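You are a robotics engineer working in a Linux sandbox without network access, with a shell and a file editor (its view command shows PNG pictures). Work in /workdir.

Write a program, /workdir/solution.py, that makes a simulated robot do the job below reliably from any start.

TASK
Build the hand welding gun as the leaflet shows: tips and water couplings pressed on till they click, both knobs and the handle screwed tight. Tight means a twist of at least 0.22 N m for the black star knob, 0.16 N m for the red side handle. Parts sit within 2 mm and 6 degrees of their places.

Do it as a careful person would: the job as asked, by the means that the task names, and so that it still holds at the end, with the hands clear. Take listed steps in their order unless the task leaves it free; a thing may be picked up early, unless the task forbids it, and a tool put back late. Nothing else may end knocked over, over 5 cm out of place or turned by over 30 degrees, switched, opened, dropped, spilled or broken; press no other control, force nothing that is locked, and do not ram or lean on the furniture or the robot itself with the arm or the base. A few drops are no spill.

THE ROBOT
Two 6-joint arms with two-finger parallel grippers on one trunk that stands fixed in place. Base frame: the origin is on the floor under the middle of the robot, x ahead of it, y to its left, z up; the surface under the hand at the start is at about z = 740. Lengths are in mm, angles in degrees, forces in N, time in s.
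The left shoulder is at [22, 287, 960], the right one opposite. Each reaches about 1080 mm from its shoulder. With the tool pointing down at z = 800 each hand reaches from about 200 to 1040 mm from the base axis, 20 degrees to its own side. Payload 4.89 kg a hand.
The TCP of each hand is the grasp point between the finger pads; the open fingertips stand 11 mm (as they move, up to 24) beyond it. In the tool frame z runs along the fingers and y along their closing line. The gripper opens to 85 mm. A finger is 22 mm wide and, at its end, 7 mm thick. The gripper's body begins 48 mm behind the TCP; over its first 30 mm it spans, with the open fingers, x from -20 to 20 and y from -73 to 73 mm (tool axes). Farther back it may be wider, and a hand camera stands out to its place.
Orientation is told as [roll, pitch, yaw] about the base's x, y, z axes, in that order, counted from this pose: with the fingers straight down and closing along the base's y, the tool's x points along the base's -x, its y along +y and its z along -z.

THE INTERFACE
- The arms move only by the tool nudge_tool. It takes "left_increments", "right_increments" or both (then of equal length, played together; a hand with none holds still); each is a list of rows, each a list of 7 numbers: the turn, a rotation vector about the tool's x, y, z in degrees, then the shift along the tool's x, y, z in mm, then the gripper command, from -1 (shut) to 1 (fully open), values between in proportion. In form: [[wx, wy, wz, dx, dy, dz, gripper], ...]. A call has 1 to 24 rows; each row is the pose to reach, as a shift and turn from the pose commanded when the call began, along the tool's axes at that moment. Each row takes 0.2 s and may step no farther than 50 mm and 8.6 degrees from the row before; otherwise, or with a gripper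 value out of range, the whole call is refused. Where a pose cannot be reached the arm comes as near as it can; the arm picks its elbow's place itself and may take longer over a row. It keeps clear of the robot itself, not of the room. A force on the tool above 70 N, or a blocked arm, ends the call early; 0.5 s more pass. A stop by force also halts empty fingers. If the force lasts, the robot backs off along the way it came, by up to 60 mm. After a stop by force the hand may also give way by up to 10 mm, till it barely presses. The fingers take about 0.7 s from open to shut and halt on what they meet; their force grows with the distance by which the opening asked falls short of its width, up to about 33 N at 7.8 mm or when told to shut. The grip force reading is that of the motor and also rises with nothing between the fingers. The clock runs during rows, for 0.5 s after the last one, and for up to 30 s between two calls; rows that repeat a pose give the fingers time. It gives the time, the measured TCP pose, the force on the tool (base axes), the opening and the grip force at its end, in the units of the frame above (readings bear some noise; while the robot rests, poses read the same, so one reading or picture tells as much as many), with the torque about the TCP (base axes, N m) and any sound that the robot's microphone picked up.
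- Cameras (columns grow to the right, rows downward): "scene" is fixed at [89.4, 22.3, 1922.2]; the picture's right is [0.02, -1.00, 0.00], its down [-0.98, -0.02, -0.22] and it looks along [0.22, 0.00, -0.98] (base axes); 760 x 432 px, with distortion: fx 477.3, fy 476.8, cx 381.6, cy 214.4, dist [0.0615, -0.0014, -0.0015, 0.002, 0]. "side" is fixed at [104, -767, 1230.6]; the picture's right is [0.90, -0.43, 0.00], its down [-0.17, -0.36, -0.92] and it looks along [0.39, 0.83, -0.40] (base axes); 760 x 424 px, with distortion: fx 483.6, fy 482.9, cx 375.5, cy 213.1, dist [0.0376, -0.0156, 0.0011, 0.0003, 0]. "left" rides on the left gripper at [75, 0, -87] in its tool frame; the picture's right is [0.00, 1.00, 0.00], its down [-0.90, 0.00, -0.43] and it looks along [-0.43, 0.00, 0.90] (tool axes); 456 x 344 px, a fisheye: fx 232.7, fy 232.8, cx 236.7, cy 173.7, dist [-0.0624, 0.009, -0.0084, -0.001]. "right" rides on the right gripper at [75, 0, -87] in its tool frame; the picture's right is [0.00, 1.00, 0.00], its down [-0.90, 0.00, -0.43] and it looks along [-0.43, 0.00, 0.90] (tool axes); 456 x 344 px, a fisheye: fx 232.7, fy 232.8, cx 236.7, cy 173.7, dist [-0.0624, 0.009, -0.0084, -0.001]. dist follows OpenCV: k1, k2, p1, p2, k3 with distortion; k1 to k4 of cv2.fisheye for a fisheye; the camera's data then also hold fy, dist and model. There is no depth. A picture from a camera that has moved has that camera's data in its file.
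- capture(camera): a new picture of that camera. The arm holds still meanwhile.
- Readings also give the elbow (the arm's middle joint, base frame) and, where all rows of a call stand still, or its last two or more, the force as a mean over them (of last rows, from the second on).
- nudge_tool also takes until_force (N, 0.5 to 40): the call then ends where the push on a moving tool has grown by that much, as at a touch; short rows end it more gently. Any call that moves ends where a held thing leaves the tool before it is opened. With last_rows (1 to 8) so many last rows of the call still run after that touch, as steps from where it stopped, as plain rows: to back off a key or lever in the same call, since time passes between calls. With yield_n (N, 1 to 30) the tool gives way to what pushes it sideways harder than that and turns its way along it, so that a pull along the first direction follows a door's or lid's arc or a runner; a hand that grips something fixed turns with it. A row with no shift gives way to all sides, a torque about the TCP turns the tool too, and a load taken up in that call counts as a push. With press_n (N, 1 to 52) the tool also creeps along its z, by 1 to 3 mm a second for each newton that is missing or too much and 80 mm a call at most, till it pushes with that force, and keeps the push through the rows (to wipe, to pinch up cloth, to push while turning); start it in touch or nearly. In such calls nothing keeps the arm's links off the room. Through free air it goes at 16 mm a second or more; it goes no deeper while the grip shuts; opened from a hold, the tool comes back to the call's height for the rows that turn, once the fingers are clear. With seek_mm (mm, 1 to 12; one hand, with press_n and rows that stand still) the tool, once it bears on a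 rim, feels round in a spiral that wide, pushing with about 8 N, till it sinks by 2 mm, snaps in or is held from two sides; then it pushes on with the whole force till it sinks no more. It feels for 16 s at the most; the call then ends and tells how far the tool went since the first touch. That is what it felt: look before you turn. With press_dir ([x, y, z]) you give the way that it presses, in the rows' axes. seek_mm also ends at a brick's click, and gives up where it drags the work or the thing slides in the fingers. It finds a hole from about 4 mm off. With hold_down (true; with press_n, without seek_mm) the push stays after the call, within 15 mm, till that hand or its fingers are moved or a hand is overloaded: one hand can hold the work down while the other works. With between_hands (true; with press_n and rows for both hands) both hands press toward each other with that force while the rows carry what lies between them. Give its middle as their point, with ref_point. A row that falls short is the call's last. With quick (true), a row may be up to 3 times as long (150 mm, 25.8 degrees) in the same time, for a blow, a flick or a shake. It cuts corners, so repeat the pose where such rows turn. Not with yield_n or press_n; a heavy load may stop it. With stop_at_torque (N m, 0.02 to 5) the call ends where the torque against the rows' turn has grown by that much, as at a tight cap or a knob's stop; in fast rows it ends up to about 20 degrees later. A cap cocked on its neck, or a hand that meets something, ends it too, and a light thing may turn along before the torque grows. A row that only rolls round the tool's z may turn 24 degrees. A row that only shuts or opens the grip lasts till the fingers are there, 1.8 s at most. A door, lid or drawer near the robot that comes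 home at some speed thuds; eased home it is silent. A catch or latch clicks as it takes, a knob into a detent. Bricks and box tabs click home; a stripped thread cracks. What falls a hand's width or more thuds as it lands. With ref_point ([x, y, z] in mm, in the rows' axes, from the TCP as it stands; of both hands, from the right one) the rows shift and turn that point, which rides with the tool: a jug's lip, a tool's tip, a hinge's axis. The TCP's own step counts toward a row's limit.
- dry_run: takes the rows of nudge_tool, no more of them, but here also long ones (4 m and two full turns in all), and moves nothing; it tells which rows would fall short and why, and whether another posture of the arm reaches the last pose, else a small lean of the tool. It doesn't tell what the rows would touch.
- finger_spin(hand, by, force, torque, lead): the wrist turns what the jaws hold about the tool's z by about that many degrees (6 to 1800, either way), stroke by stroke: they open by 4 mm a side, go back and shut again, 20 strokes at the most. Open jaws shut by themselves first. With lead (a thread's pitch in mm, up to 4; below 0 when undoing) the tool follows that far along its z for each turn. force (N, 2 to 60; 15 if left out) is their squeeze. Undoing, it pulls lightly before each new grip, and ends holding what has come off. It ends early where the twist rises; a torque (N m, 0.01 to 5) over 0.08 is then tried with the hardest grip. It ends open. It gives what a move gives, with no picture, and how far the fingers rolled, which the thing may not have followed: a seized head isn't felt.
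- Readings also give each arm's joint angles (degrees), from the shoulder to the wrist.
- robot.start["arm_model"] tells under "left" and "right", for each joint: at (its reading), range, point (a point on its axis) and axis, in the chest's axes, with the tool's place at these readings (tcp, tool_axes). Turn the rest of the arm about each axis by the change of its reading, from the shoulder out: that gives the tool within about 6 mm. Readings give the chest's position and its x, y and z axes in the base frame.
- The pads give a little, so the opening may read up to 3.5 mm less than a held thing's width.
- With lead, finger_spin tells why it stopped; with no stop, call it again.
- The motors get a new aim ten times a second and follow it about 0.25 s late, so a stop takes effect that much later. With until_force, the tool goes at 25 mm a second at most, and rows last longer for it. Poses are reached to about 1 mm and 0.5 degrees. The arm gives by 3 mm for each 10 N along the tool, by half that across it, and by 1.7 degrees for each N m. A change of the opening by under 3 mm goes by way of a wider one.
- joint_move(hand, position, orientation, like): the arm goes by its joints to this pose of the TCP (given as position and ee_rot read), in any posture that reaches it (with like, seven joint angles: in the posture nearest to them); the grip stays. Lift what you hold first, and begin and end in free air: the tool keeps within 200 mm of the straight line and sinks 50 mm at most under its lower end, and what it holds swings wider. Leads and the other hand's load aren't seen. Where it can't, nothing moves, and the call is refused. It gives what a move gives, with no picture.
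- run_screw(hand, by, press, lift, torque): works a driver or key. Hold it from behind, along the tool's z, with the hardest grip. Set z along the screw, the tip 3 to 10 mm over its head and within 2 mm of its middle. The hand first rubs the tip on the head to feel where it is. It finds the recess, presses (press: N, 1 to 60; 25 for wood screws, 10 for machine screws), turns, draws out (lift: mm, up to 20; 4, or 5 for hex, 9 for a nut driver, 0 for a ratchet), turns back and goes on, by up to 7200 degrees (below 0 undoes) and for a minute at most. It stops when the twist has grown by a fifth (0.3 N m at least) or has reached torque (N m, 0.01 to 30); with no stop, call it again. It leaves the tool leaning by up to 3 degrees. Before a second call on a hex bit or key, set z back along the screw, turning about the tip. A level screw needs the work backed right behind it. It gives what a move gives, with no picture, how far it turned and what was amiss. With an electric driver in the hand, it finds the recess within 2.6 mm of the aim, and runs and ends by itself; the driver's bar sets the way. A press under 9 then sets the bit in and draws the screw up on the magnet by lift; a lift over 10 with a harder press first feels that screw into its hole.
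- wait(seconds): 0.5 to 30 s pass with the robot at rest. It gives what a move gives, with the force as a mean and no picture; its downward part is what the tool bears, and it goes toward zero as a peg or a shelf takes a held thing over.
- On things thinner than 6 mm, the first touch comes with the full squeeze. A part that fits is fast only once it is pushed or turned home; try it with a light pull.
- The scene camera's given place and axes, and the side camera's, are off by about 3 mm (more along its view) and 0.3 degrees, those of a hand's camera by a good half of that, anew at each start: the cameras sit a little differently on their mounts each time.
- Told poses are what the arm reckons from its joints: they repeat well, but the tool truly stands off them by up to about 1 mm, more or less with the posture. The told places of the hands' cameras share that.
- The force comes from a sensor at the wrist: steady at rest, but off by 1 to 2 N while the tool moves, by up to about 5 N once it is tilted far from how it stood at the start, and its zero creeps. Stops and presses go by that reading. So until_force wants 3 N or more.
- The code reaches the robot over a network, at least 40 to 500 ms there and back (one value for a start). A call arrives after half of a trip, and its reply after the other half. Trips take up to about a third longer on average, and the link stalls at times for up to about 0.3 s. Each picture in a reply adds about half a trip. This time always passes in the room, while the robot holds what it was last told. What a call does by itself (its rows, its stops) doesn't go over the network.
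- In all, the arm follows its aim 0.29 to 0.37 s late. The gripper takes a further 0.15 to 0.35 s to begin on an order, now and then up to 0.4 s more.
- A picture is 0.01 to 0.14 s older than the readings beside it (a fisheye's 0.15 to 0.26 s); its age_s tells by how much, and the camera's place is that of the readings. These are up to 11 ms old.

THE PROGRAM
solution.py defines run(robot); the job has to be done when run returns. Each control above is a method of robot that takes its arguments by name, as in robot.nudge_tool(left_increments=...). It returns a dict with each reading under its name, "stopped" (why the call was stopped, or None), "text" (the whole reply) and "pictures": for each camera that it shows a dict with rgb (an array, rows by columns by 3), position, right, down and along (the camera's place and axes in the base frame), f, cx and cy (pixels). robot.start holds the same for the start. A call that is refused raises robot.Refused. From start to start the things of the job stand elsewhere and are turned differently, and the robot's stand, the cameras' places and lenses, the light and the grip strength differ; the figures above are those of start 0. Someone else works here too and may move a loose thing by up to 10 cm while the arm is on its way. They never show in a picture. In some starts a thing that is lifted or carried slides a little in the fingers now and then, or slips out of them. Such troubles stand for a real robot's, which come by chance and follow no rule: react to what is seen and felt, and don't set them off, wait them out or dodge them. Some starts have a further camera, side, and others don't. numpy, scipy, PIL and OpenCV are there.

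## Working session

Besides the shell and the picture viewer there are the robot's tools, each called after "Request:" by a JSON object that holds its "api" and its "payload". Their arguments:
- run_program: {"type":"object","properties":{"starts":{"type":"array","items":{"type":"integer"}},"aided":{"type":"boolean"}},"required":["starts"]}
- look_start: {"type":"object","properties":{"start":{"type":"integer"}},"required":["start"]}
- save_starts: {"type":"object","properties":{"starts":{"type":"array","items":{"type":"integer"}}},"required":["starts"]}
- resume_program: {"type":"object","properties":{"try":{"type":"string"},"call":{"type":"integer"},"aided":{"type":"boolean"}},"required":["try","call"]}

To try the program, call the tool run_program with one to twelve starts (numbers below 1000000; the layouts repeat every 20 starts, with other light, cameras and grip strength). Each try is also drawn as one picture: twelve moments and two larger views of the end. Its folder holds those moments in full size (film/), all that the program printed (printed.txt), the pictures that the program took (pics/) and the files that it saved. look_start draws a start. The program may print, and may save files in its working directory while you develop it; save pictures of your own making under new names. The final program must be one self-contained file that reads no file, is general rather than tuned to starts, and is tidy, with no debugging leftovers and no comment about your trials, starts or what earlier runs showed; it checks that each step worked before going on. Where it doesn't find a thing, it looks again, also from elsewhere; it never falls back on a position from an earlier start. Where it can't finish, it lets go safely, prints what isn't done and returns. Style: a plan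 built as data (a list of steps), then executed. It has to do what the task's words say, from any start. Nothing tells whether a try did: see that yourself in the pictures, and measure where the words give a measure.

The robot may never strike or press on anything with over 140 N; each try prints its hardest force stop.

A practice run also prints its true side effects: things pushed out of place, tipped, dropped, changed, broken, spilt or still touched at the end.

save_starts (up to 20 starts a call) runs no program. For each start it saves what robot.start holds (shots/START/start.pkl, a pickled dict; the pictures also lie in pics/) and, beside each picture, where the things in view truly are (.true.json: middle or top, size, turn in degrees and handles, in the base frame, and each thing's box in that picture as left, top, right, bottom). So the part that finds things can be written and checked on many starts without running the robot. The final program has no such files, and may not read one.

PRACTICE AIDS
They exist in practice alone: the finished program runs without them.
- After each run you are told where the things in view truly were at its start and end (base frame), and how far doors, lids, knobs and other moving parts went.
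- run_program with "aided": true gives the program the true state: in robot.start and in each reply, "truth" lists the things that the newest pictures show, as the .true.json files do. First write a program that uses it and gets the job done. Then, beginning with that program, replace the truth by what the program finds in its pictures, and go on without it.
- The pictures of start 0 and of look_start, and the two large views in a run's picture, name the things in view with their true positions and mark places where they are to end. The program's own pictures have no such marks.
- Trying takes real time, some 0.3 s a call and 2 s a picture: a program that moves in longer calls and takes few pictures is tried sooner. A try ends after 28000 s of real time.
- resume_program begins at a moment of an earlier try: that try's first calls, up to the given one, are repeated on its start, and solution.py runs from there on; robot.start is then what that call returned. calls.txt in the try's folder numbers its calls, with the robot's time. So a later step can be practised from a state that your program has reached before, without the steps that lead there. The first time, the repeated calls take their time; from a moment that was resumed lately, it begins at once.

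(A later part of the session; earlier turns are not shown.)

```bash
cd /workdir; ls runs | tail -14; cat runs/032_start155/printed.txt; grep -n "" runs/032_start155/log.txt | tail -120
```

```text
031_start146
031_start147
032_start138
032_start148
032_start149
032_start150
032_start151
032_start152
032_start153
032_start154
032_start155
032_start157
032_start159
032_start163
collar mislabelled as tip
The red coupling is pushed on, but was not heard to click.
The gun is built.
884:  #678 t=1765.9 l p=[733.3 377.6 907.3] r=[-0.2, 0.2, 0.0] F=[-0.1 -0.4 -1.2] T=[0.05 0.01 0.07] w=28.4 g=26.9
885:  #679 t=1767.4 l p=[733.  376.6 903.6] r=[-0.1, 0.1, 0.0] F=[-0.3  0.4  1. ] T=[0.   0.   0.04] w=28.4 g=25.9 stopped in row 3 (left hand): the force on the tool changed by as much as was asked; the commanded pose now lies on the row's line, as far along as the tool got
886:landed [-0.15 -0.2   2.14]
887:  #680 t=1835.2 l p=[732.9 376.6 900.8] r=[-0.1, -0.1, -139.4] F=[-0.9 -0.4 -0.6] T=[ 0.09 -0.11  0.05] w=42.4 g=0.0 fingers rolled: 1040.0 strokes: 7
888:spun 1040.0 [732.9 376.6 900.8]
889:  #681 t=1858.5 l p=[732.8 376.6 900.8] r=[0.0, 0.2, 63.7] F=[-0.1 -0.5 -0.7] T=[0.1  0.05 0.04] w=42.8 g=0.0 fingers rolled: 27.0 strokes: 2 stopped: the twist at the wrist rose to the torque asked for
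890:spun 1067.0 [732.8 376.6 900.8]
891:  #682 t=1860.4 l p=[732.8 376.6 900.8] r=[0.0, 0.2, 63.7] F=[-0.2 -0.2 -1. ] T=[0.06 0.03 0.02] w=44.8 g=0.1
892:  #683 t=1862.4 l p=[733.  376.6 956.2] r=[-0.1, 0.2, 63.7] F=[-0.4 -0.1 -1.4] T=[ 0.04 -0.04  0.02] w=44.8 g=0.2
893:  view 221
894:placed [-0.36 -1.29  0.  ] -0.0 0.65
895:== red coupling
896:detour inf True
897:way red coupling left 0.16 0.0 0.16 0.01 0.0 34.7
898:  #687 t=1876.6 l p=[819.1 297.4 817.1] r=[0.2, 0.3, -6.1] F=[ 0.1 -0.4  0.1] T=[0.1  0.03 0.06] w=84.8 g=0.0
899:  view 222
900:close look red coupling (array([-0.03,  0.37,  0.  ]), array([-0.99,  0.11,  0.  ]), 173.62136621664604, np.float32(0.25326705))
901:  #691 t=1882.1 l p=[819.  297.4 772.5] r=[-0.3, -0.2, -6.1] F=[-0.5 -0.5 -0.1] T=[ 0.13 -0.04  0.04] w=34.4 g=0.0
902:  #692 t=1883.8 l p=[819.  297.2 766.9] r=[0.0, -0.2, -6.5] F=[ 0.  -0.4 -0.4] T=[0.07 0.02 0.03] w=34.4 g=0.1
903:  view 223
904:between [0.14 0.21 0.  ] 0.37
905:  #694 t=1885.9 l p=[819.  297.3 766.9] r=[0.0, -0.2, -6.5] F=[ 0.7 -0.3 -0.3] T=[0.06 0.12 0.04] w=18.4 g=27.0
906:held red coupling [-0.0, 0.0, 1.0, -20.8888, 0.0, 1.0, 0.0, 0.0, -1.0, 0.0, -0.0, 17.623]
907:  #695 t=1888.0 l p=[819.  297.1 792. ] r=[0.0, -0.2, -6.5] F=[ 0.  -0.3 -1.3] T=[0.07 0.   0.01] w=18.4 g=26.5
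908:  view 224
909:gauge [ 0.03  0.77  0.   -0.    0.    0.15] 0.3 [ 0.29  0.85 -0.34 -0.    0.    0.22] 0.31
910:  #697 t=1893.5 l p=[592.   21.3 792.2] r=[-0.3, -0.1, -29.9] F=[ 0.1 -0.3 -0.8] T=[0.07 0.04 0.06] w=18.4 g=26.6
911:  view 225
912:gauge [-0.16  0.55  0.    0.    0.    0.09] 0.34 [ 0.23  0.44 -0.53  0.    0.   -0.06] 0.35
913:  #699 t=1895.5 l p=[591.9  21.2 792.2] r=[0.2, 0.1, -29.9] F=[ 0.  -0.3 -0.5] T=[0.07 0.   0.05] w=18.4 g=26.6
914:  #700 t=1897.9 l p=[591.9  21.1 766.9] r=[0.2, 0.1, -29.9] F=[ 0.1 -0.9  0.9] T=[0.15 0.   0.05] w=18.4 g=27.0 stopped in row 8 (left hand): the force on the tool changed by as much as was asked; the commanded pose now lies on the row's line, as far along as the tool got
915:  #701 t=1899.5 l p=[591.8  21.1 766.9] r=[0.2, 0.1, -29.9] F=[ 0.3 -0.5 -0.1] T=[0.12 0.06 0.06] w=34.4 g=0.0
916:  #702 t=1901.6 l p=[591.9  21.3 822. ] r=[0.2, 0.1, -29.9] F=[-0.1 -0.4 -1.4] T=[0.11 0.02 0.  ] w=34.4 g=0.1
917:  view 226
918:close look red coupling (array([-0.19,  0.86,  0.  ]), array([-0.86,  0.51,  0.  ]), 149.18386868526883, np.float32(0.24294643))
919:detour 18.35 False
920:way red coupling left 18.35 3.67 6.26 8.42 45.0 34.7
921:  #706 t=1908.4 l p=[554.2  44.3 875.5] r=[0.0, -44.8, -30.6] F=[-0.2 -1.5 -0.8] T=[ 0.18 -0.12  0.17] w=85.2 g=0.1
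922:  view 227
923:close look red coupling (array([0.35, 0.11, 0.  ]), array([-0.86,  0.51,  0.  ]), 149.24719125328068, 0.15778785019626831)
924:  #710 t=1915.3 l p=[584.9  26.4 773.8] r=[0.0, -44.8, -30.6] F=[-0.5 -1.2 -0.6] T=[ 0.14 -0.11  0.17] w=34.4 g=0.0
925:  #711 t=1916.9 l p=[584.6  26.3 769.1] r=[0.0, -44.8, -30.6] F=[ 0.2 -1.   0.1] T=[0.18 0.   0.1 ] w=34.4 g=0.1
926:  view 228
927:between [0.43 0.06 0.  ] 0.58
928:  #713 t=1919.3 l p=[584.6  26.3 769.1] r=[0.3, -45.2, -30.9] F=[-0.2 -1.3 -0.3] T=[ 0.17 -0.07  0.16] w=18.8 g=27.1
929:held red coupling [-0.7071, 0.0, 0.7071, -6.7763, 0.0, 1.0, 0.0, 0.0, -0.7071, 0.0, -0.7071, 34.8542]
930:  #714 t=1921.3 l p=[584.9  26.3 794.4] r=[0.3, -45.2, -30.9] F=[-0.3 -0.9 -0.8] T=[ 0.13 -0.09  0.09] w=18.8 g=26.9
931:  view 229
932:gauge [ 0.32  0.94  0.    0.    0.   -0.18] 0.56 [-0.03  0.96  0.1   0.   -0.   -0.32] 0.57
933:  #716 t=1928.0 l p=[637.1 231.8 899.7] r=[12.5, 4.7, 36.4] F=[-0.4 -0.1 -0.8] T=[ 0.05 -0.02  0.02] w=18.4 g=26.7
934:  #717 t=1933.0 l p=[679.8 398.3 868.7] r=[0.5, 45.0, 90.1] F=[ 0.2 -1.1 -0.3] T=[ 0.16 -0.02  0.  ] w=18.4 g=26.6
935:  view 230
936:gauge [ 0.39 -1.03  0.    0.    0.    0.06] 0.56 [ 0.62 -1.11  1.43 -0.    0.    0.1 ] 0.62
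937:jig [-0.05 -0.21  0.  ] 0.77
938:  #719 t=1935.1 l p=[678.8 396.8 867.6] r=[0.5, 45.0, 90.1] F=[ 0.7 -0.9 -0.4] T=[ 0.16  0.02 -0.05] w=18.4 g=26.3
939:  #720 t=1937.2 l p=[678.6 396.9 852.9] r=[0.5, 45.0, 90.1] F=[ 1.3 -0.7  1.1] T=[ 0.2   0.03 -0.04] w=18.4 g=26.9 stopped in row 6 (left hand): the force on the tool changed by as much as was asked; the commanded pose now lies on the row's line, as far along as the tool got
940:landed [ 0.85 -0.25  1.48]
941:  #721 t=1938.6 l p=[678.6 397.  852.7] r=[0.3, 45.3, 89.9] F=[-1.8 -1.7 11.1] T=[-0.01 -0.02 -0.04] w=18.4 g=26.5
942:pressed 12 [ 0.85 -0.15  1.28] False
943:  #722 t=1940.0 l p=[678.6 397.  852.5] r=[0.2, 45.5, 89.8] F=[-2.8 -2.9 15.4] T=[-0.16  0.04 -0.11] w=18.4 g=27.2
944:pressed 17 [ 0.85 -0.15  1.08] False
945:  #723 t=1941.4 l p=[678.9 397.1 852. ] r=[0.2, 45.8, 89.8] F=[-3.3 -3.1 20.6] T=[-0.25  0.12 -0.17] w=18.4 g=27.3
946:pressed 23 [ 1.15 -0.05  0.58] False
947:  #724 t=1942.8 l p=[678.7 397.3 849.6] r=[0.2, 45.8, 89.9] F=[-3.7 -2.7 21.5] T=[-0.23  0.07 -0.13] w=18.8 g=26.7
948:pressed 30 [ 0.95  0.15 -1.82] False
949:  view 231
950:placed [0.95 0.64 0.  ] 0.0 0.34
951:  #726 t=1945.6 l p=[679.4 397.3 848.6] r=[0.3, 45.8, 89.9] F=[ 0.6 -1.1  0.1] T=[ 0.17  0.01 -0.02] w=26.8 g=0.0
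952:  #727 t=1948.0 l p=[678.3 396.6 882.4] r=[0.2, 45.3, 89.8] F=[ 0.7 -1.2 -0.9] T=[ 0.09  0.03 -0.07] w=26.8 g=0.0
953:  #728 t=1949.9 l p=[678.3 396.5 882.4] r=[0.2, 44.8, 89.8] F=[ 0.6 -1.   0. ] T=[ 0.16  0.01 -0.06] w=0.0 g=21.8
954:  #729 t=1951.3 l p=[679.4 397.2 882.5] r=[0.2, 45.3, 89.8] F=[ 0.6 -1.1 -0.7] T=[ 0.11  0.01 -0.05] w=0.0 g=21.7
955:  #730 t=1952.7 l p=[679.8 399.4 876.1] r=[0.2, 45.7, 89.9] F=[ 0.2  2.7 14.1] T=[-0.06 -0.01  0.02] w=0.0 g=22.0
956:pushed 20 [  1.1    2.1  -15.21] False
957:  #731 t=1954.1 l p=[680.1 400.5 874.5] r=[0.4, 46.1, 90.0] F=[-3.5  4.6 24.8] T=[-0.23  0.07 -0.08] w=0.0 g=17.2
958:pushed 30 [  1.4    3.2  -16.81] False
959:  #732 t=1955.5 l p=[680.1 401.7 872.5] r=[0.2, 46.6, 89.8] F=[-5.2  6.9 35.7] T=[-0.44  0.13 -0.13] w=0.0 g=17.1
960:pushed 40 [  1.4    4.4  -18.81] False
961:  #733 t=1957.8 l p=[678.3 391.9 878.1] r=[0.7, 44.7, 90.3] F=[ 0.5 -0.7 -0.5] T=[ 0.11  0.01 -0.04] w=0.0 g=21.9
962:  #734 t=1959.6 l p=[678.4 392.  878.2] r=[0.7, 44.7, 90.3] F=[ 0.4 -1.1  0.1] T=[ 0.19 -0.02 -0.03] w=26.8 g=0.0
963:  #735 t=1961.6 l p=[678.  391.9 933.3] r=[0.7, 44.7, 90.3] F=[-0.4 -1.1 -0.6] T=[ 0.1  -0.09  0.03] w=26.8 g=0.0
964:  view 232
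965:placed [ 0.31 -0.74  0.  ] 0.0 0.56
966:squaring (np.float64(0.021696815179297106), 34.7, 179.92772819358552)
967:  #738 t=1969.1 l p=[677.7 378.4 890.7] r=[-0.1, -0.2, 0.1] F=[-0.7 -0.6 -0.7] T=[ 0.13 -0.06  0.03] w=34.8 g=0.1
968:  #739 t=1971.7 l p=[677.5 378.2 861. ] r=[-0.1, -0.2, 0.2] F=[-0.3 -0.4 -0.2] T=[ 0.1  -0.04  0.05] w=34.8 g=0.2
969:  #740 t=1973.5 l p=[677.6 377.7 861.3] r=[-0.2, -0.2, 0.2] F=[ 0.1 -2.4  0.3] T=[0.   0.   0.05] w=18.8 g=26.8
970:  #741 t=1974.9 l p=[677.4 377.6 860.6] r=[-0.1, -0.4, 0.2] F=[-4.6 -4.2 19.5] T=[0.02 0.12 0.05] w=18.8 g=27.1
971:  #742 t=1977.4 l p=[677.5 377.5 860.6] r=[-0.1, -0.2, 0.2] F=[-0.6  0.  -0.5] T=[ 0.07 -0.06  0.06] w=34.8 g=0.0
972:  #743 t=1979.4 l p=[677.5 378.4 907.1] r=[-0.1, -0.3, 0.2] F=[ 0.1 -0.3 -0.6] T=[0.07 0.03 0.01] w=34.8 g=0.0
973:  view 233
974:== blue coupling
975:way blue coupling left 0.15 0.0 0.13 0.02 0.0 34.7
976:  #747 t=1987.6 l p=[719.4  54.6 828.2] r=[-0.4, 0.0, -75.2] F=[-0.1 -0.5 -0.1] T=[0.1  0.01 0.04] w=84.8 g=0.1
977:  view 234
978:close look blue coupling (array([-0.01,  0.78,  0.  ]), array([0., 0., 1.]), 0.0, np.float32(0.2774342))
979:  #751 t=1993.2 l p=[720.6  55.6 779.1] r=[0.2, 0.3, -75.2] F=[-0.5  0.5 -0.1] T=[-0.04 -0.05  0.05] w=34.4 g=0.1
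980:  #752 t=1994.6 l p=[720.6  55.6 779.3] r=[0.2, 0.3, -75.2] F=[-0.2  0.  -0.1] T=[0.05 0.   0.04] w=34.4 g=0.1
981:  view 235
982:between [-0.03  0.08  0.  ] 0.67
983:  #754 t=1996.8 l p=[720.6  55.7 779.3] r=[0.1, -0.2, -75.2] F=[-0.1 -0.6 -0.2] T=[0.11 0.   0.05] w=18.8 g=26.8
984:held blue coupling [-1.0, 0.0, 0.0, 0.1009, 0.0, 1.0, 0.0, 0.0, 0.0, 0.0, -1.0, 39.2999]
985:  #755 t=1998.8 l p=[720.4  55.7 804.2] r=[0.1, -0.2, -75.2] F=[-0.4 -0.2 -1. ] T=[ 0.06 -0.05  0.01] w=18.8 g=26.8
986:  view 236
987:gauge [ 0.09  0.46  0.   -0.   -0.   -0.  ] 0.7 [-0.16  0.47  0.31 -0.   -0.   -0.  ] 0.71
988:  #757 t=2003.6 l p=[636.7 377.4 879.2] r=[-0.1, 0.0, -44.8] F=[-0.3  0.1 -0.7] T=[0.03 0.   0.04] w=18.8 g=26.4
989:  view 237
990:gauge [ 0.3   0.06  0.    0.   -0.   -0.  ] 0.63 [-0.17  0.13  0.61  0.    0.    0.  ] 0.65
991:jig [-0.45  0.15  0.  ] 0.67
992:  #759 t=2005.6 l p=[636.6 378.2 878.6] r=[-0.1, 0.0, -44.8] F=[-0.4 -0.4 -0.7] T=[ 0.09 -0.03  0.07] w=18.8 g=27.2
993:  #760 t=2007.6 l p=[636.6 377.9 866.5] r=[-0.1, 0.0, -44.8] F=[ 0.5 -0.8 -4.8] T=[0.09 0.   0.04] w=18.8 g=27.0 stopped in row 5 (left hand): the force on the tool changed by as much as was asked; the commanded pose now lies on the row's line, as far along as the tool got
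994:landed [-0.19 -0.03  5.53]
995:  #761 t=2009.0 l p=[636.8 377.7 861.5] r=[0.0, -0.1, -44.8] F=[-2.  -1.2  8. ] T=[0.13 0.02 0.06] w=18.8 g=26.7 heard: snap
996:pressed 12 [ 0.01 -0.23  0.53] True
997:  #762 t=2010.4 l p=[637.  377.6 861.3] r=[0.0, -0.1, -44.8] F=[-3.1 -1.1 14.1] T=[0.12 0.08 0.05] w=18.8 g=26.7
998:  #763 t=2012.6 l p=[637.  377.5 861.2] r=[-0.1, 0.0, -44.8] F=[-0.7 -0.6 -0.4] T=[ 0.11 -0.07  0.05] w=34.8 g=0.0
999:  #764 t=2014.6 l p=[635.9 377.6 910.1] r=[-0.1, 0.0, -44.8] F=[-0.2 -0.3 -1. ] T=[0.09 0.   0.02] w=34.8 g=0.1
1000:  view 238
1001:placed [-0.27  0.13  0.  ] -0.0 0.67
1002:  #766 t=2016.7 l p=[636.  377.6 910.1] r=[-0.1, 0.0, -44.8] F=[ 0.  -0.6 -0.7] T=[0.12 0.03 0.01] w=34.8 g=0.1
1003:  #767 t=2023.5 l p=[  81.6  772.1 1039.7] r=[0.2, -0.1, -0.1] F=[ 0.  -0.4 -0.9] T=[0.1  0.01 0.04] w=84.8 g=0.1
```

```bash
cd /workdir; cat src/i_work.py 2>/dev/null || cat dev/src/i_work.py
```

```text
# ------------------------------------------------------------------ taking parts and moving them about

DETOUR = 9.0        # what it is worth, in the planner's costs, to avoid setting a part down on the way
DROP = 5.0          # how far above the bench a part may be let go


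class Handler(Scene):
    def __init__(self, robot, plan):
        super().__init__(robot)
        self.plan = plan
        self.barred = []            # arms, each with a posture that it cannot take
        self.tried = []             # tool poses at which taking a part has failed
        self.width = 0.0            # opening of the fingers on the load
        self.lost = None            # the kind of a part that has to be looked for, and where
        self.way_out = None         # the tool pose to go back to from under an overhang

    def planner(self, obstacles, arms=None):
        costs = {arm: float(arm is not self.active) for arm in (self.arms if arms is None else arms)}
        return Planner(obstacles, costs, self.barred, self.tried)

    def lookout(self, arm, tool):
        """From where a hand looks at the part that it is going to take."""
        back = self.raised(arm, tool @ pose((0, 0, -50)), FULLY_OPEN, 15, 15)
        return shifted(back, max(0, -100 * back[2, 0]) * UP)

    def checked(self, choose):
        """The best way that choose gives and the robot confirms as within its reach."""
        for _ in range(20):
            way = choose()
            if way is None:
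                break
            self.use(way.arm)
            courses = ([self.lookout(way.arm, way.take.tool), way.take.tool],
                       [shifted(way.put.tool, 70 * UP), way.put.tool])
            blocked = [course[-1] for course in courses if not way.arm.would_reach(course)]
            if not blocked:
                return way
            log("out of reach", way.arm.side, [tool[:3, 3] for tool in blocked], [lean_of(tool) for tool in blocked])
            self.barred += [(way.arm, way.arm.solve(tool)) for tool in blocked]
        raise Trouble("no way to take hold")

    def lose(self, kind, near, how):
        self.lost = (kind, near)
        raise Trouble(f"the {kind.name} {how}")

    def look_over(self, thing, choose):
        """Brings a hand over a part and finds it exactly; choose(arms) plans the way to take it."""
        for _ in range(4):
            way = self.checked(lambda: choose(self.arms))
            arm, expected = way.arm, thing.middle
            log("way", thing.kind.name, arm.side, way.cost, way.hold.cost, way.take.cost, way.put.cost, lean_of(way.take.tool), way.take.opening)
            self.tried.append(way.take.tool)
            self.travel(arm, self.lookout(arm, way.take.tool), FULLY_OPEN)
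            if not self.check_on(thing, arm.look()):
                self.loose.remove(thing)
                self.lose(thing.kind, thing.middle, "is not where it was")
            self.tried.pop()
            if np.linalg.norm(thing.middle - expected) < 8 and choose([arm]):
                break
        return self.checked(lambda: choose([arm]))

    def grasp(self, thing, choose):
        way = self.look_over(thing, choose)
        arm = way.arm
        self.tried.append(way.take.tool)
        stops = [way.put.tool] * way.roofed + [way.take.tool]
        self.travel(arm, self.raised(arm, stops[0], way.take.opening), way.take.opening)
        for stop in stops:
            if arm.feel(stop, 4, early=2):
                raise Trouble(f"the fingers met something beside the {thing.kind.name}")
            self.way_out = stops[0] if way.roofed else None
        frame, support = refit(thing, [arm.look()], self.things(thing), 2)
        log("between", frame[:3, 3] - thing.frame[:3, 3], support)
        if 0 < support < 0.16 or (support > 0.4 and not is_near(frame, thing.frame, 4, 12)):
            raise Trouble(f"the {thing.kind.name} is not between the fingers")
        arm.grip(0)
        self.loose.remove(thing)
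        if abs(arm.opening - way.hold.width) > 3.5:
            arm.grip(way.take.opening)
            self.lose(thing.kind, thing.middle, "was missed by the fingers")
        self.tried.pop()
        held, planned = inverse(arm.tool) @ way.take.part, inverse(way.hold.frame)
        self.load = Thing(thing.kind, pose((held[0, 3], planned[1, 3], held[2, 3]), planned[:3, :3]))
        self.load.merit, self.width = support, arm.opening
        return way

    def take(self, thing, choose):
        way = self.grasp(thing, choose)
        log("held", self.load.kind.name, self.load.frame[:3].ravel().round(4).tolist())
        way.arm.move(shifted(way.arm.aim, 25 * UP), stride=8)
        self.check_load(way.arm, way.arm.look())
        return way

    def has_slipped(self, arm):
        return abs(arm.opening - self.width) > 4

    def gauge(self, arm, view):
        """Measures how the load sits in the fingers, as it may have slid; tells how well the view bears that out."""
        if self.has_slipped(arm):
            raise Trouble(f"the {self.load.kind.name} has left the fingers")
        kind, guess = self.load.kind, arm.tool @ self.load.frame
        about = flat(*apply(arm.tool, (0, 0, reach_of_fingers(self.width) - 6)), bearing(arm.tool[:3, 1]) - 90)
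        firm, support = fit(kind.shape, guess, [view], (1, 1, 0, 0, 0, 0.7), 3, about)
        spare = apply(guess, kind.skin)[:, 2].max() - about[2, 3]
        freedom = (0.5, 1, 3, 0, 5 * (not kind.compact), 1)
        slid, better = max((fit(kind.shape, shifted(guess, -down * UP), [view], freedom, 7, about)
                            for down in (0, 6, 12, 18) if down <= max(spare, 6)), key=lambda result: result[1])
        log("gauge", six(about, guess, firm), round(support, 2), six(about, guess, slid), round(better, 2))
        frame = slid if better > max(support + 0.15, 0.45) else firm if support > 0.4 else guess
        self.load.frame = inverse(arm.tool) @ frame
        return max(support, better)

    def check_load(self, arm, view):
        kind = self.load.kind
        if self.gauge(arm, view) < min(0.25, self.load.merit / 2):
            raise Trouble(f"the {kind.name} has turned in the fingers")
        if kind is TIP and self.load.middle[2] > reach_of_fingers(self.width):
            raise Trouble("the tip hangs from the very fingertips")

    def let_go(self, arm, opening):
        """Opens the fingers, lifts the hand clear and looks back."""
        self.load = None
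        arm.grip(opening)
        arm.move(shifted(arm.aim, 55 * UP), stride=14)
        return arm.look()

    def leave(self, arm, thing, berth):
        """Lets go of a part that rests on the bench."""
        view = self.let_go(arm, berth.opening)
        thing.frame = thing.kind.settled(berth.part)
        self.loose.append(thing)
        self.check_on(thing, view)

    def set_down(self, arm, thing, berth):
        self.travel(arm, self.raised(arm, berth.part @ inverse(self.load.frame), room=25))
        self.gauge(arm, arm.look())
        tool = berth.part @ inverse(self.load.frame)
        arm.move(shifted(tool, (arm.position[2] - tool[2, 3]) * UP))
        arm.feel(shifted(tool, -6 * UP), 3.5, early=10)
        self.leave(arm, thing, berth)

    def free_spots(self, thing):
        """Places on the bench with room all round, now and when the gun is built; the handiest first."""
        gun = [Thing(task.kind, self.jig.frame @ task.seat) for task in self.plan]
        ground, radius = Ground(self.things(thing) + gun), thing.kind.radius
        disc = np.array([(*point, 0.0) for ring in range(1, 6) for point in arc(0, 0, ring / 5, count=6 * ring)])
        grid = [(x, y, 0) for x in range(-520, 521, 40) for y in range(-220, 121, 34) if y > max(radius, 80) - 265]
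        spots = [np.array([*spot[:2], TABLE]) for spot in apply(self.jig.frame, grid)]
        spots = [spot for spot in spots if ground.headroom(spot + disc * (radius + 22), 15) >= 0]
        return sorted(spots, key=lambda spot: np.linalg.norm(spot - thing.middle) + sum(
            2 * max(0, abs(np.linalg.norm((spot - arm.base)[:2]) - 590) - 210) for arm in self.arms))

    def restage(self, thing, goals):
        """Takes a part and sets it down in one of some poses."""
        way = self.take(thing, lambda arms: self.planner(self.things(thing), arms).way(thing, goals, drop=DROP))
        self.set_down(way.arm, thing, way.put)

    def tidy_away(self, thing, away_from=None):
        """Moves a part to a free place, as near to upright as one grip allows; tells whether it could."""
        kind, planner = thing.kind, self.planner(self.things(thing))
        spots = [spot for spot in self.free_spots(thing)
                 if away_from is None or np.linalg.norm(spot - away_from.middle) > away_from.kind.radius + 160]
        righting = [hold for hold in holds_of(kind) if 40 < lean_of(hold.frame) < 65]
        for landing, spot in itertools.product(kind.landings, spots[:4] + spots[4:25:5]):
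            goals = kind.poses_at(spot, landing)
            if kind.rest_of(landing) and planner.way(thing, goals, drop=DROP):
                goals = [goal for goal in goals if planner.way(Thing(kind, kind.settled(goal)), holds=righting)]
            if goals and planner.way(thing, goals, drop=DROP):
                self.restage(thing, goals)
                return True
        return False

    def drag_clear(self, thing):
        """Slides a part to where the fingers can get at it and nothing hangs over it; tells whether it could."""
        planner, undercroft, shifts = self.planner(self.things(thing)), Undercroft(self.things(thing)), []
        for distance, yaw in itertools.product((30, 55, 80, 120), range(0, 360, 15)):
            shift = turn(yaw * UP) @ (distance, 0, 0)
            if undercroft.headroom(sweep_of(apply(thing.frame, thing.kind.skin), shift), 3) > -1:
                onward = planner.way(Thing(thing.kind, shifted(thing.frame, shift)), limit=2 * DETOUR)
                shifts += [(onward.cost + distance / 50, shift)] if onward else []
        if not shifts or not planner.way_to_drag(thing, shifts):
            return False
        way = self.grasp(thing, lambda arms: self.planner(self.things(thing), arms).way_to_drag(thing, shifts))
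        log("dragging", way.put.tool[:3, 3] - way.take.tool[:3, 3], way.roofed)
        way.arm.move(way.put.tool, stride=6)
        self.way_out = None
        self.leave(way.arm, thing, way.put)
        return True

    def make_room(self, thing, points, room):
        """Moves away the neighbour of a part that is nearest to some points; tells whether there was one to move."""
        gaps = {other: other.kind.shape.distance(apply(inverse(other.frame), points)).min()
                for other in self.loose if other is not thing}
        return any(gaps[other] < room and self.tidy_away(other, thing) for other in sorted(gaps, key=gaps.get))

    def free_up(self, thing):
        """Moves a part that is hard to get at, or else a neighbour that keeps the fingers off it."""
        way = self.planner([other for other in self.things() if other not in self.loose]).way(thing)
        if not (self.tidy_away(thing)
                or (way and self.make_room(thing, apply(way.take.tool, hand_skin(way.take.opening)), 10))
                or self.drag_clear(thing)
                or self.make_room(thing, apply(thing.frame, thing.kind.skin), 70)):
            self.loose.remove(thing)
            self.lose(thing.kind, thing.middle, "cannot be gripped where it lies")

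    def empty_hand(self):
        """Gets the hand clear, and sets down what it still holds."""
        arm = self.active
        if arm is None:
            return
        if self.load and self.has_slipped(arm):
            self.lost, self.load = (self.load.kind, arm.position), None
            arm.grip(self.width + 6)
        if self.way_out is not None:
            arm.feel(self.way_out, 8)
            self.way_out = None
        arm.move(self.raised(arm, arm.aim, room=25, margin=2), stride=12)
        if self.load:
            thing = Thing(self.load.kind, arm.tool @ self.load.frame)
            planner, hold = self.planner(self.things()), Hold(0, inverse(self.load.frame), round(self.width, 1))
            berths = (planner.berth(arm, hold, thing.kind.poses_at(spot, thing.frame), 0, STRAIGHT_DOWN, 3 * DROP)
                      for spot in self.free_spots(thing))
            berth = next(filter(None, berths), None)
            if berth is None:
                raise Trouble(f"there is no place to put the {thing.kind.name} down")
            self.set_down(arm, thing, berth)


# ------------------------------------------------------------------ mounting parts

RUN_UP = 15.0       # how far before its seat a tip is lined up
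PITCH = 1.25        # of the threads
TRIES = 14          # at each step


def run_up_to(seat, kind):
    """Where a part's straight way to its seat begins, if it does not simply come down."""
    return RUN_UP * seat[:3, 2] if kind is TIP else STRAIGHT_DOWN


class Fitter(Handler):
    def way_to_seat(self, thing, task, arms=None, limit=np.inf, planner=None):
        seat = self.jig.frame @ task.seat
        planner = planner or self.fitting_planner(thing, arms)
        holds = [hold for hold in holds_of(task.kind)
                 if task.means != "screw" or (lean_of(hold.frame) < 1 and abs(hold.frame[0, 3]) < 1)]
        return planner.way(thing, task.kind.alike(seat), run_up_to(seat, task.kind), task.slide, holds, limit)

    def fitting_planner(self, thing, arms=None):
        return self.planner(self.things(thing), [arm for arm in arms or self.arms if arm.jig is not None])

    def detour(self, thing, task, limit):
        """The poses in which to set a thing down first, if mounting it that way costs less than limit."""
        kind, planner, fitter = thing.kind, self.planner(self.things(thing)), self.fitting_planner(thing)
        best, spots = None, self.free_spots(thing)[:24]
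        for (rank, landing), (count, spot) in itertools.product(enumerate(kind.landings), enumerate(spots)):
            toppled = kind.rest_of(landing) > 0
            if toppled and (best or limit < np.inf):
                break
            extra, goals = DETOUR + rank + count / 4, kind.poses_at(spot, landing, range(0, 360, 30))
            if extra < limit and planner.way(thing, goals, drop=DROP, limit=limit - extra):
                oriented = kind.period_at(kind.settled(landing)) == 360
                onward = [cost_of(self.way_to_seat(Thing(kind, kind.settled(goal)), task, planner=fitter,
                                                   limit=DETOUR * (3 if toppled else 1)))
                          for goal in (goals if oriented else goals[:1])]
                if oriented:
                    goals = [goal for goal, cost in zip(goals, onward) if cost < min(onward) + 1.5]
                cost = extra + min(onward) + cost_of(goals and planner.way(thing, goals, drop=DROP))
                if cost < limit:
                    best, limit = goals, cost
        return best

    def make_handy(self, thing, task):
        """Moves or turns a part on the bench until it can be taken straight to its seat."""
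        for _ in range(6):
            direct = cost_of(self.way_to_seat(thing, task))
            goals = direct > DETOUR + 2 and self.detour(thing, task, direct)
            if direct > DETOUR + 2: log("detour", direct, bool(goals))
            if goals:
                self.restage(thing, goals)
            elif direct == np.inf:
                self.free_up(thing)
            else:
                return

    def uncover(self, task, taken):
        """Moves away the parts that the next one would shut in."""
        part = Thing(task.kind, self.jig.frame @ task.seat)
        for thing in list(self.loose):
            gap = np.linalg.norm(thing.middle - part.middle) - task.kind.radius - thing.kind.radius
            if thing is not taken and gap < 50:
                now, later = (cost_of(self.planner(self.things(thing) + extra).way(thing)) for extra in ([], [part]))
                if later > now + 4:
                    log("uncovering", thing.kind.name)
                    self.tidy_away(thing)

    def line_up(self, arm, seat):
        """Brings the load just above its seat; gives the tool's pose for the seat, as measured from there."""
        run_up = run_up_to(seat, self.load.kind)
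        self.travel(arm, self.raised(arm, shifted(seat, run_up) @ inverse(self.load.frame), room=7, margin=4))
        view = arm.look()
        self.check_load(arm, view)
        blockers = [(kind.shape, self.jig.frame @ place) for kind, place in self.mounted]
        blockers.append((self.load.kind.shape, arm.tool @ self.load.frame))
        jig, support = fit(JIG.shape, arm.jig, [view], (1, 1, 0, 0, 0, 0), 3, pose(seat[:3, 3]), blockers)
        log("jig", jig[:3, 3] - arm.jig[:3, 3], support)
        if support > 0.5:
            seat = jig @ inverse(arm.jig) @ seat
        tool = seat @ inverse(self.load.frame)
        arm.move(self.raised(arm, shifted(tool, run_up), room=6, margin=4), stride=10)
        return tool

    def lay(self, arm, berth, task):
        """Lowers the load over its studs or into its hole, feeling round for them if it catches."""
        for allowance in (2, 3, 3.5):
            tool = shifted(self.line_up(arm, berth.part), berth.drop * UP)
            arm.feel(shifted(tool, -2.5 * UP))
            log("landed", arm.position - tool[:3, 3])
            for _ in range(2):
                if arm.position[2] - tool[2, 3] > 2:
                    arm.press(-UP, 8, seek_mm=4)
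                    log("sought", arm.position - tool[:3, 3])
            if arm.position[2] - tool[2, 3] < allowance:
                return self.centre(arm, shifted(tool, (arm.position[2] - tool[2, 3]) * UP))
        raise Trouble(f"the {task.kind.name} does not go down to its seat")

    def centre(self, arm, tool):
        """Brings a seated load to the middle of its play."""
        skin = apply(self.load.frame, self.load.kind.skin)
        for _ in range(4):
            log("centring", np.abs(apply(arm.tool, skin) - apply(tool, skin))[:, :2].max())
            if np.abs(apply(arm.tool, skin) - apply(tool, skin))[:, :2].max() > 0.6:
                arm.play([tool] * 2)

    def start_on_thread(self, arm, berth, task):
        """Lowers the load over its stud until it stands on the first turn of the thread."""
        for _ in range(2):
            tool = self.line_up(arm, berth.part)
            arm.feel(shifted(tool, -2.5 * UP))
            log("landed", arm.position - tool[:3, 3])
            if arm.position[2] - tool[2, 3] > 9:
                arm.press(-UP, 6, seek_mm=3)
                log("sought", arm.position - tool[:3, 3])
            if arm.position[2] - tool[2, 3] < 10:
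                return
        raise Trouble(f"the {task.kind.name} does not find its thread")

    def screw(self, arm, berth, task):
        """Turns the load down its thread until it is tight; undoes it again if it binds early."""
        self.start_on_thread(arm, berth, task)
        rolled = 0.0
        for _ in range(5):
            rolled += arm.spin(by=1800, force=20, torque=1.6 * task.twist, lead=PITCH)
            log("spun", rolled, arm.position)
            if arm.stopped and "torque asked for" in arm.stopped:
                if rolled > 500:
                    return
                break
        for _ in range(4):
            arm.spin(by=-1800, force=20, lead=-PITCH)
            if not self.has_slipped(arm):
                break
        arm.grip(0)
        raise Trouble(f"the {task.kind.name} does not run down its thread")

    def click(self, arm, berth, task):
        """Pushes the load on until it is heard to snap in."""
        inward, tool = -berth.part[:3, 2], self.line_up(arm, berth.part)
        before = shifted(tool, -RUN_UP * inward)
        if task.kind is TIP and arm.feel(before, 4, early=2):
            raise Trouble("the tip met something on its way down")
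        arm.feel(shifted(tool, 2 * inward))
        log("landed", arm.position - tool[:3, 3])
        if (tool[:3, 3] - arm.position) @ inward > 8:
            arm.press(inward, 8, seek_mm=3)
            log("sought", arm.position - tool[:3, 3])
        for force in (12, 17, 23, 30):
            if not arm.heard("snap", "click") and -2 < (tool[:3, 3] - arm.position) @ inward < (9 if force < 20 else 4):
                arm.press(inward, force, rows=2)
                log("pressed", force, arm.position - tool[:3, 3], arm.heard("snap", "click"))
        if arm.heard("snap", "click"):
            return arm.press(inward, 14, rows=2)
        if (tool[:3, 3] - arm.position) @ inward > 2 or not self.is_seated(Thing(task.kind, berth.part), [arm.look()]):
            arm.move(shifted(arm.aim, (before[:3, 3] - arm.position) @ inward * inward), stride=5)
            raise Trouble(f"the {task.kind.name} does not snap in")
        self.push_home(arm, berth, task)

    def push_home(self, arm, berth, task):
        """Finishes with the shut fingers a part that is well on its way in, but slides in the grip."""
        inward, self.load = -berth.part[:3, 2], None
        fingers = apply(arm.aim, hand_skin(0)[hand_skin(0)[:, 2] > reach_of_fingers(0) - 10])
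        end = apply(berth.part, 2 * task.kind.middle)
        start = shifted(arm.aim, -(((fingers - end) @ inward).max() + 4) * inward)
        arm.grip(berth.opening)
        arm.move(start, stride=8)
        arm.grip(0)
        arm.feel(shifted(start, 9 * inward))
        for force in (20, 30, 40):
            if not arm.heard("snap", "click"):
                arm.press(inward, force, rows=2)
                log("pushed", force, arm.position - start[:3, 3], arm.heard("snap", "click"))
        if not arm.heard("snap", "click"):
            print(f"The {task.kind.name} is pushed on, but was not heard to click.")
        arm.move(start, stride=4)

    def square_up(self, arm, part):
        """Grips an upright part that was pushed in slantwise once more, from above and crosswise, to straighten it."""
        hold = min(holds_of(part.kind), key=lambda hold: hold.cost + lean_of(hold.frame))
        planner = self.planner([thing for thing in self.things() if thing.kind is not part.kind])
        berths = [planner.berth(arm, hold, [like], 0, STRAIGHT_DOWN) for like in part.kind.alike(part.frame)]
        berth = min(filter(None, berths), default=None,
                    key=lambda berth: berth.cost + 4 * abs(berth.tool[:3, 1] @ arm.tool[:3, 1]))
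        log("squaring", berth and (berth.cost, berth.opening, yaw_of(berth.tool)))
        if berth and arm.would_reach([shifted(berth.tool, 55 * UP), berth.tool]):
            self.travel(arm, shifted(berth.tool, 30 * UP), berth.opening)
            if not arm.feel(berth.tool, early=3):
                arm.grip(0)
                arm.press(-UP, 14, rows=2)
            self.let_go(arm, berth.opening)

    def is_seated(self, part, views):
        turns = range(0, part.kind.period, 20) if part.kind is KNOB else (0,)
        fits = [refit(Thing(part.kind, part.frame @ flat(0, 0, 0, yaw)), views, self.things(), 2) for yaw in turns]
        frame, support = max(fits, key=lambda result: result[1])
        log("placed", frame[:3, 3] - part.frame[:3, 3], yaw_of(frame @ inverse(part.frame)), support)
        return support > 0.22 and np.linalg.norm(frame[:3, 3] - part.frame[:3, 3]) < 4

    def mount(self, task):
        """One try at a step of the plan."""
        spares = [thing for thing in self.loose if thing.kind is task.kind] or [self.search(task.kind)]
        thing = min(spares, key=lambda spare: cost_of(self.way_to_seat(spare, task)))
        self.uncover(task, thing)
        self.make_handy(thing, task)
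        way = self.take(thing, functools.partial(self.way_to_seat, thing, task))
        arm, part = way.arm, Thing(task.kind, way.put.part)
        getattr(self, task.means)(arm, way.put, task)
        view = self.let_go(arm, max(way.put.opening, arm.opening))
        seat = inverse(self.jig.frame) @ part.frame
        if not self.is_seated(part, [view]) and not self.is_seated(part, self.views_around(part.middle)):
            self.lose(task.kind, part.middle, "is not on its seat")
        self.mounted.append((task.kind, seat))
        if task.kind in (RED_COUPLING, BLUE_COUPLING) and lean_of(way.put.tool) > 20:
            with contextlib.suppress(Trouble):
                self.square_up(arm, part)

    def carry_out(self, task):
        """Does a step of the plan; after a mishap it tidies up and tries again."""
        trouble, tries = None, TRIES
        while tries > 0:
            try:
                if trouble:
                    self.empty_hand()
                if self.lost:
                    lost, self.lost = self.lost, None
                    self.search(*lost)
                return self.mount(task)
            except Trouble as latest:
                log("TROUBLE", latest)
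                trouble, tries = latest, tries - latest.weight
        raise trouble

    def wind_up(self):
        """Sets down what is still held and takes the hands away."""
        for _ in range(3):
            with contextlib.suppress(Trouble):
                self.empty_hand()
                return self.park()
```

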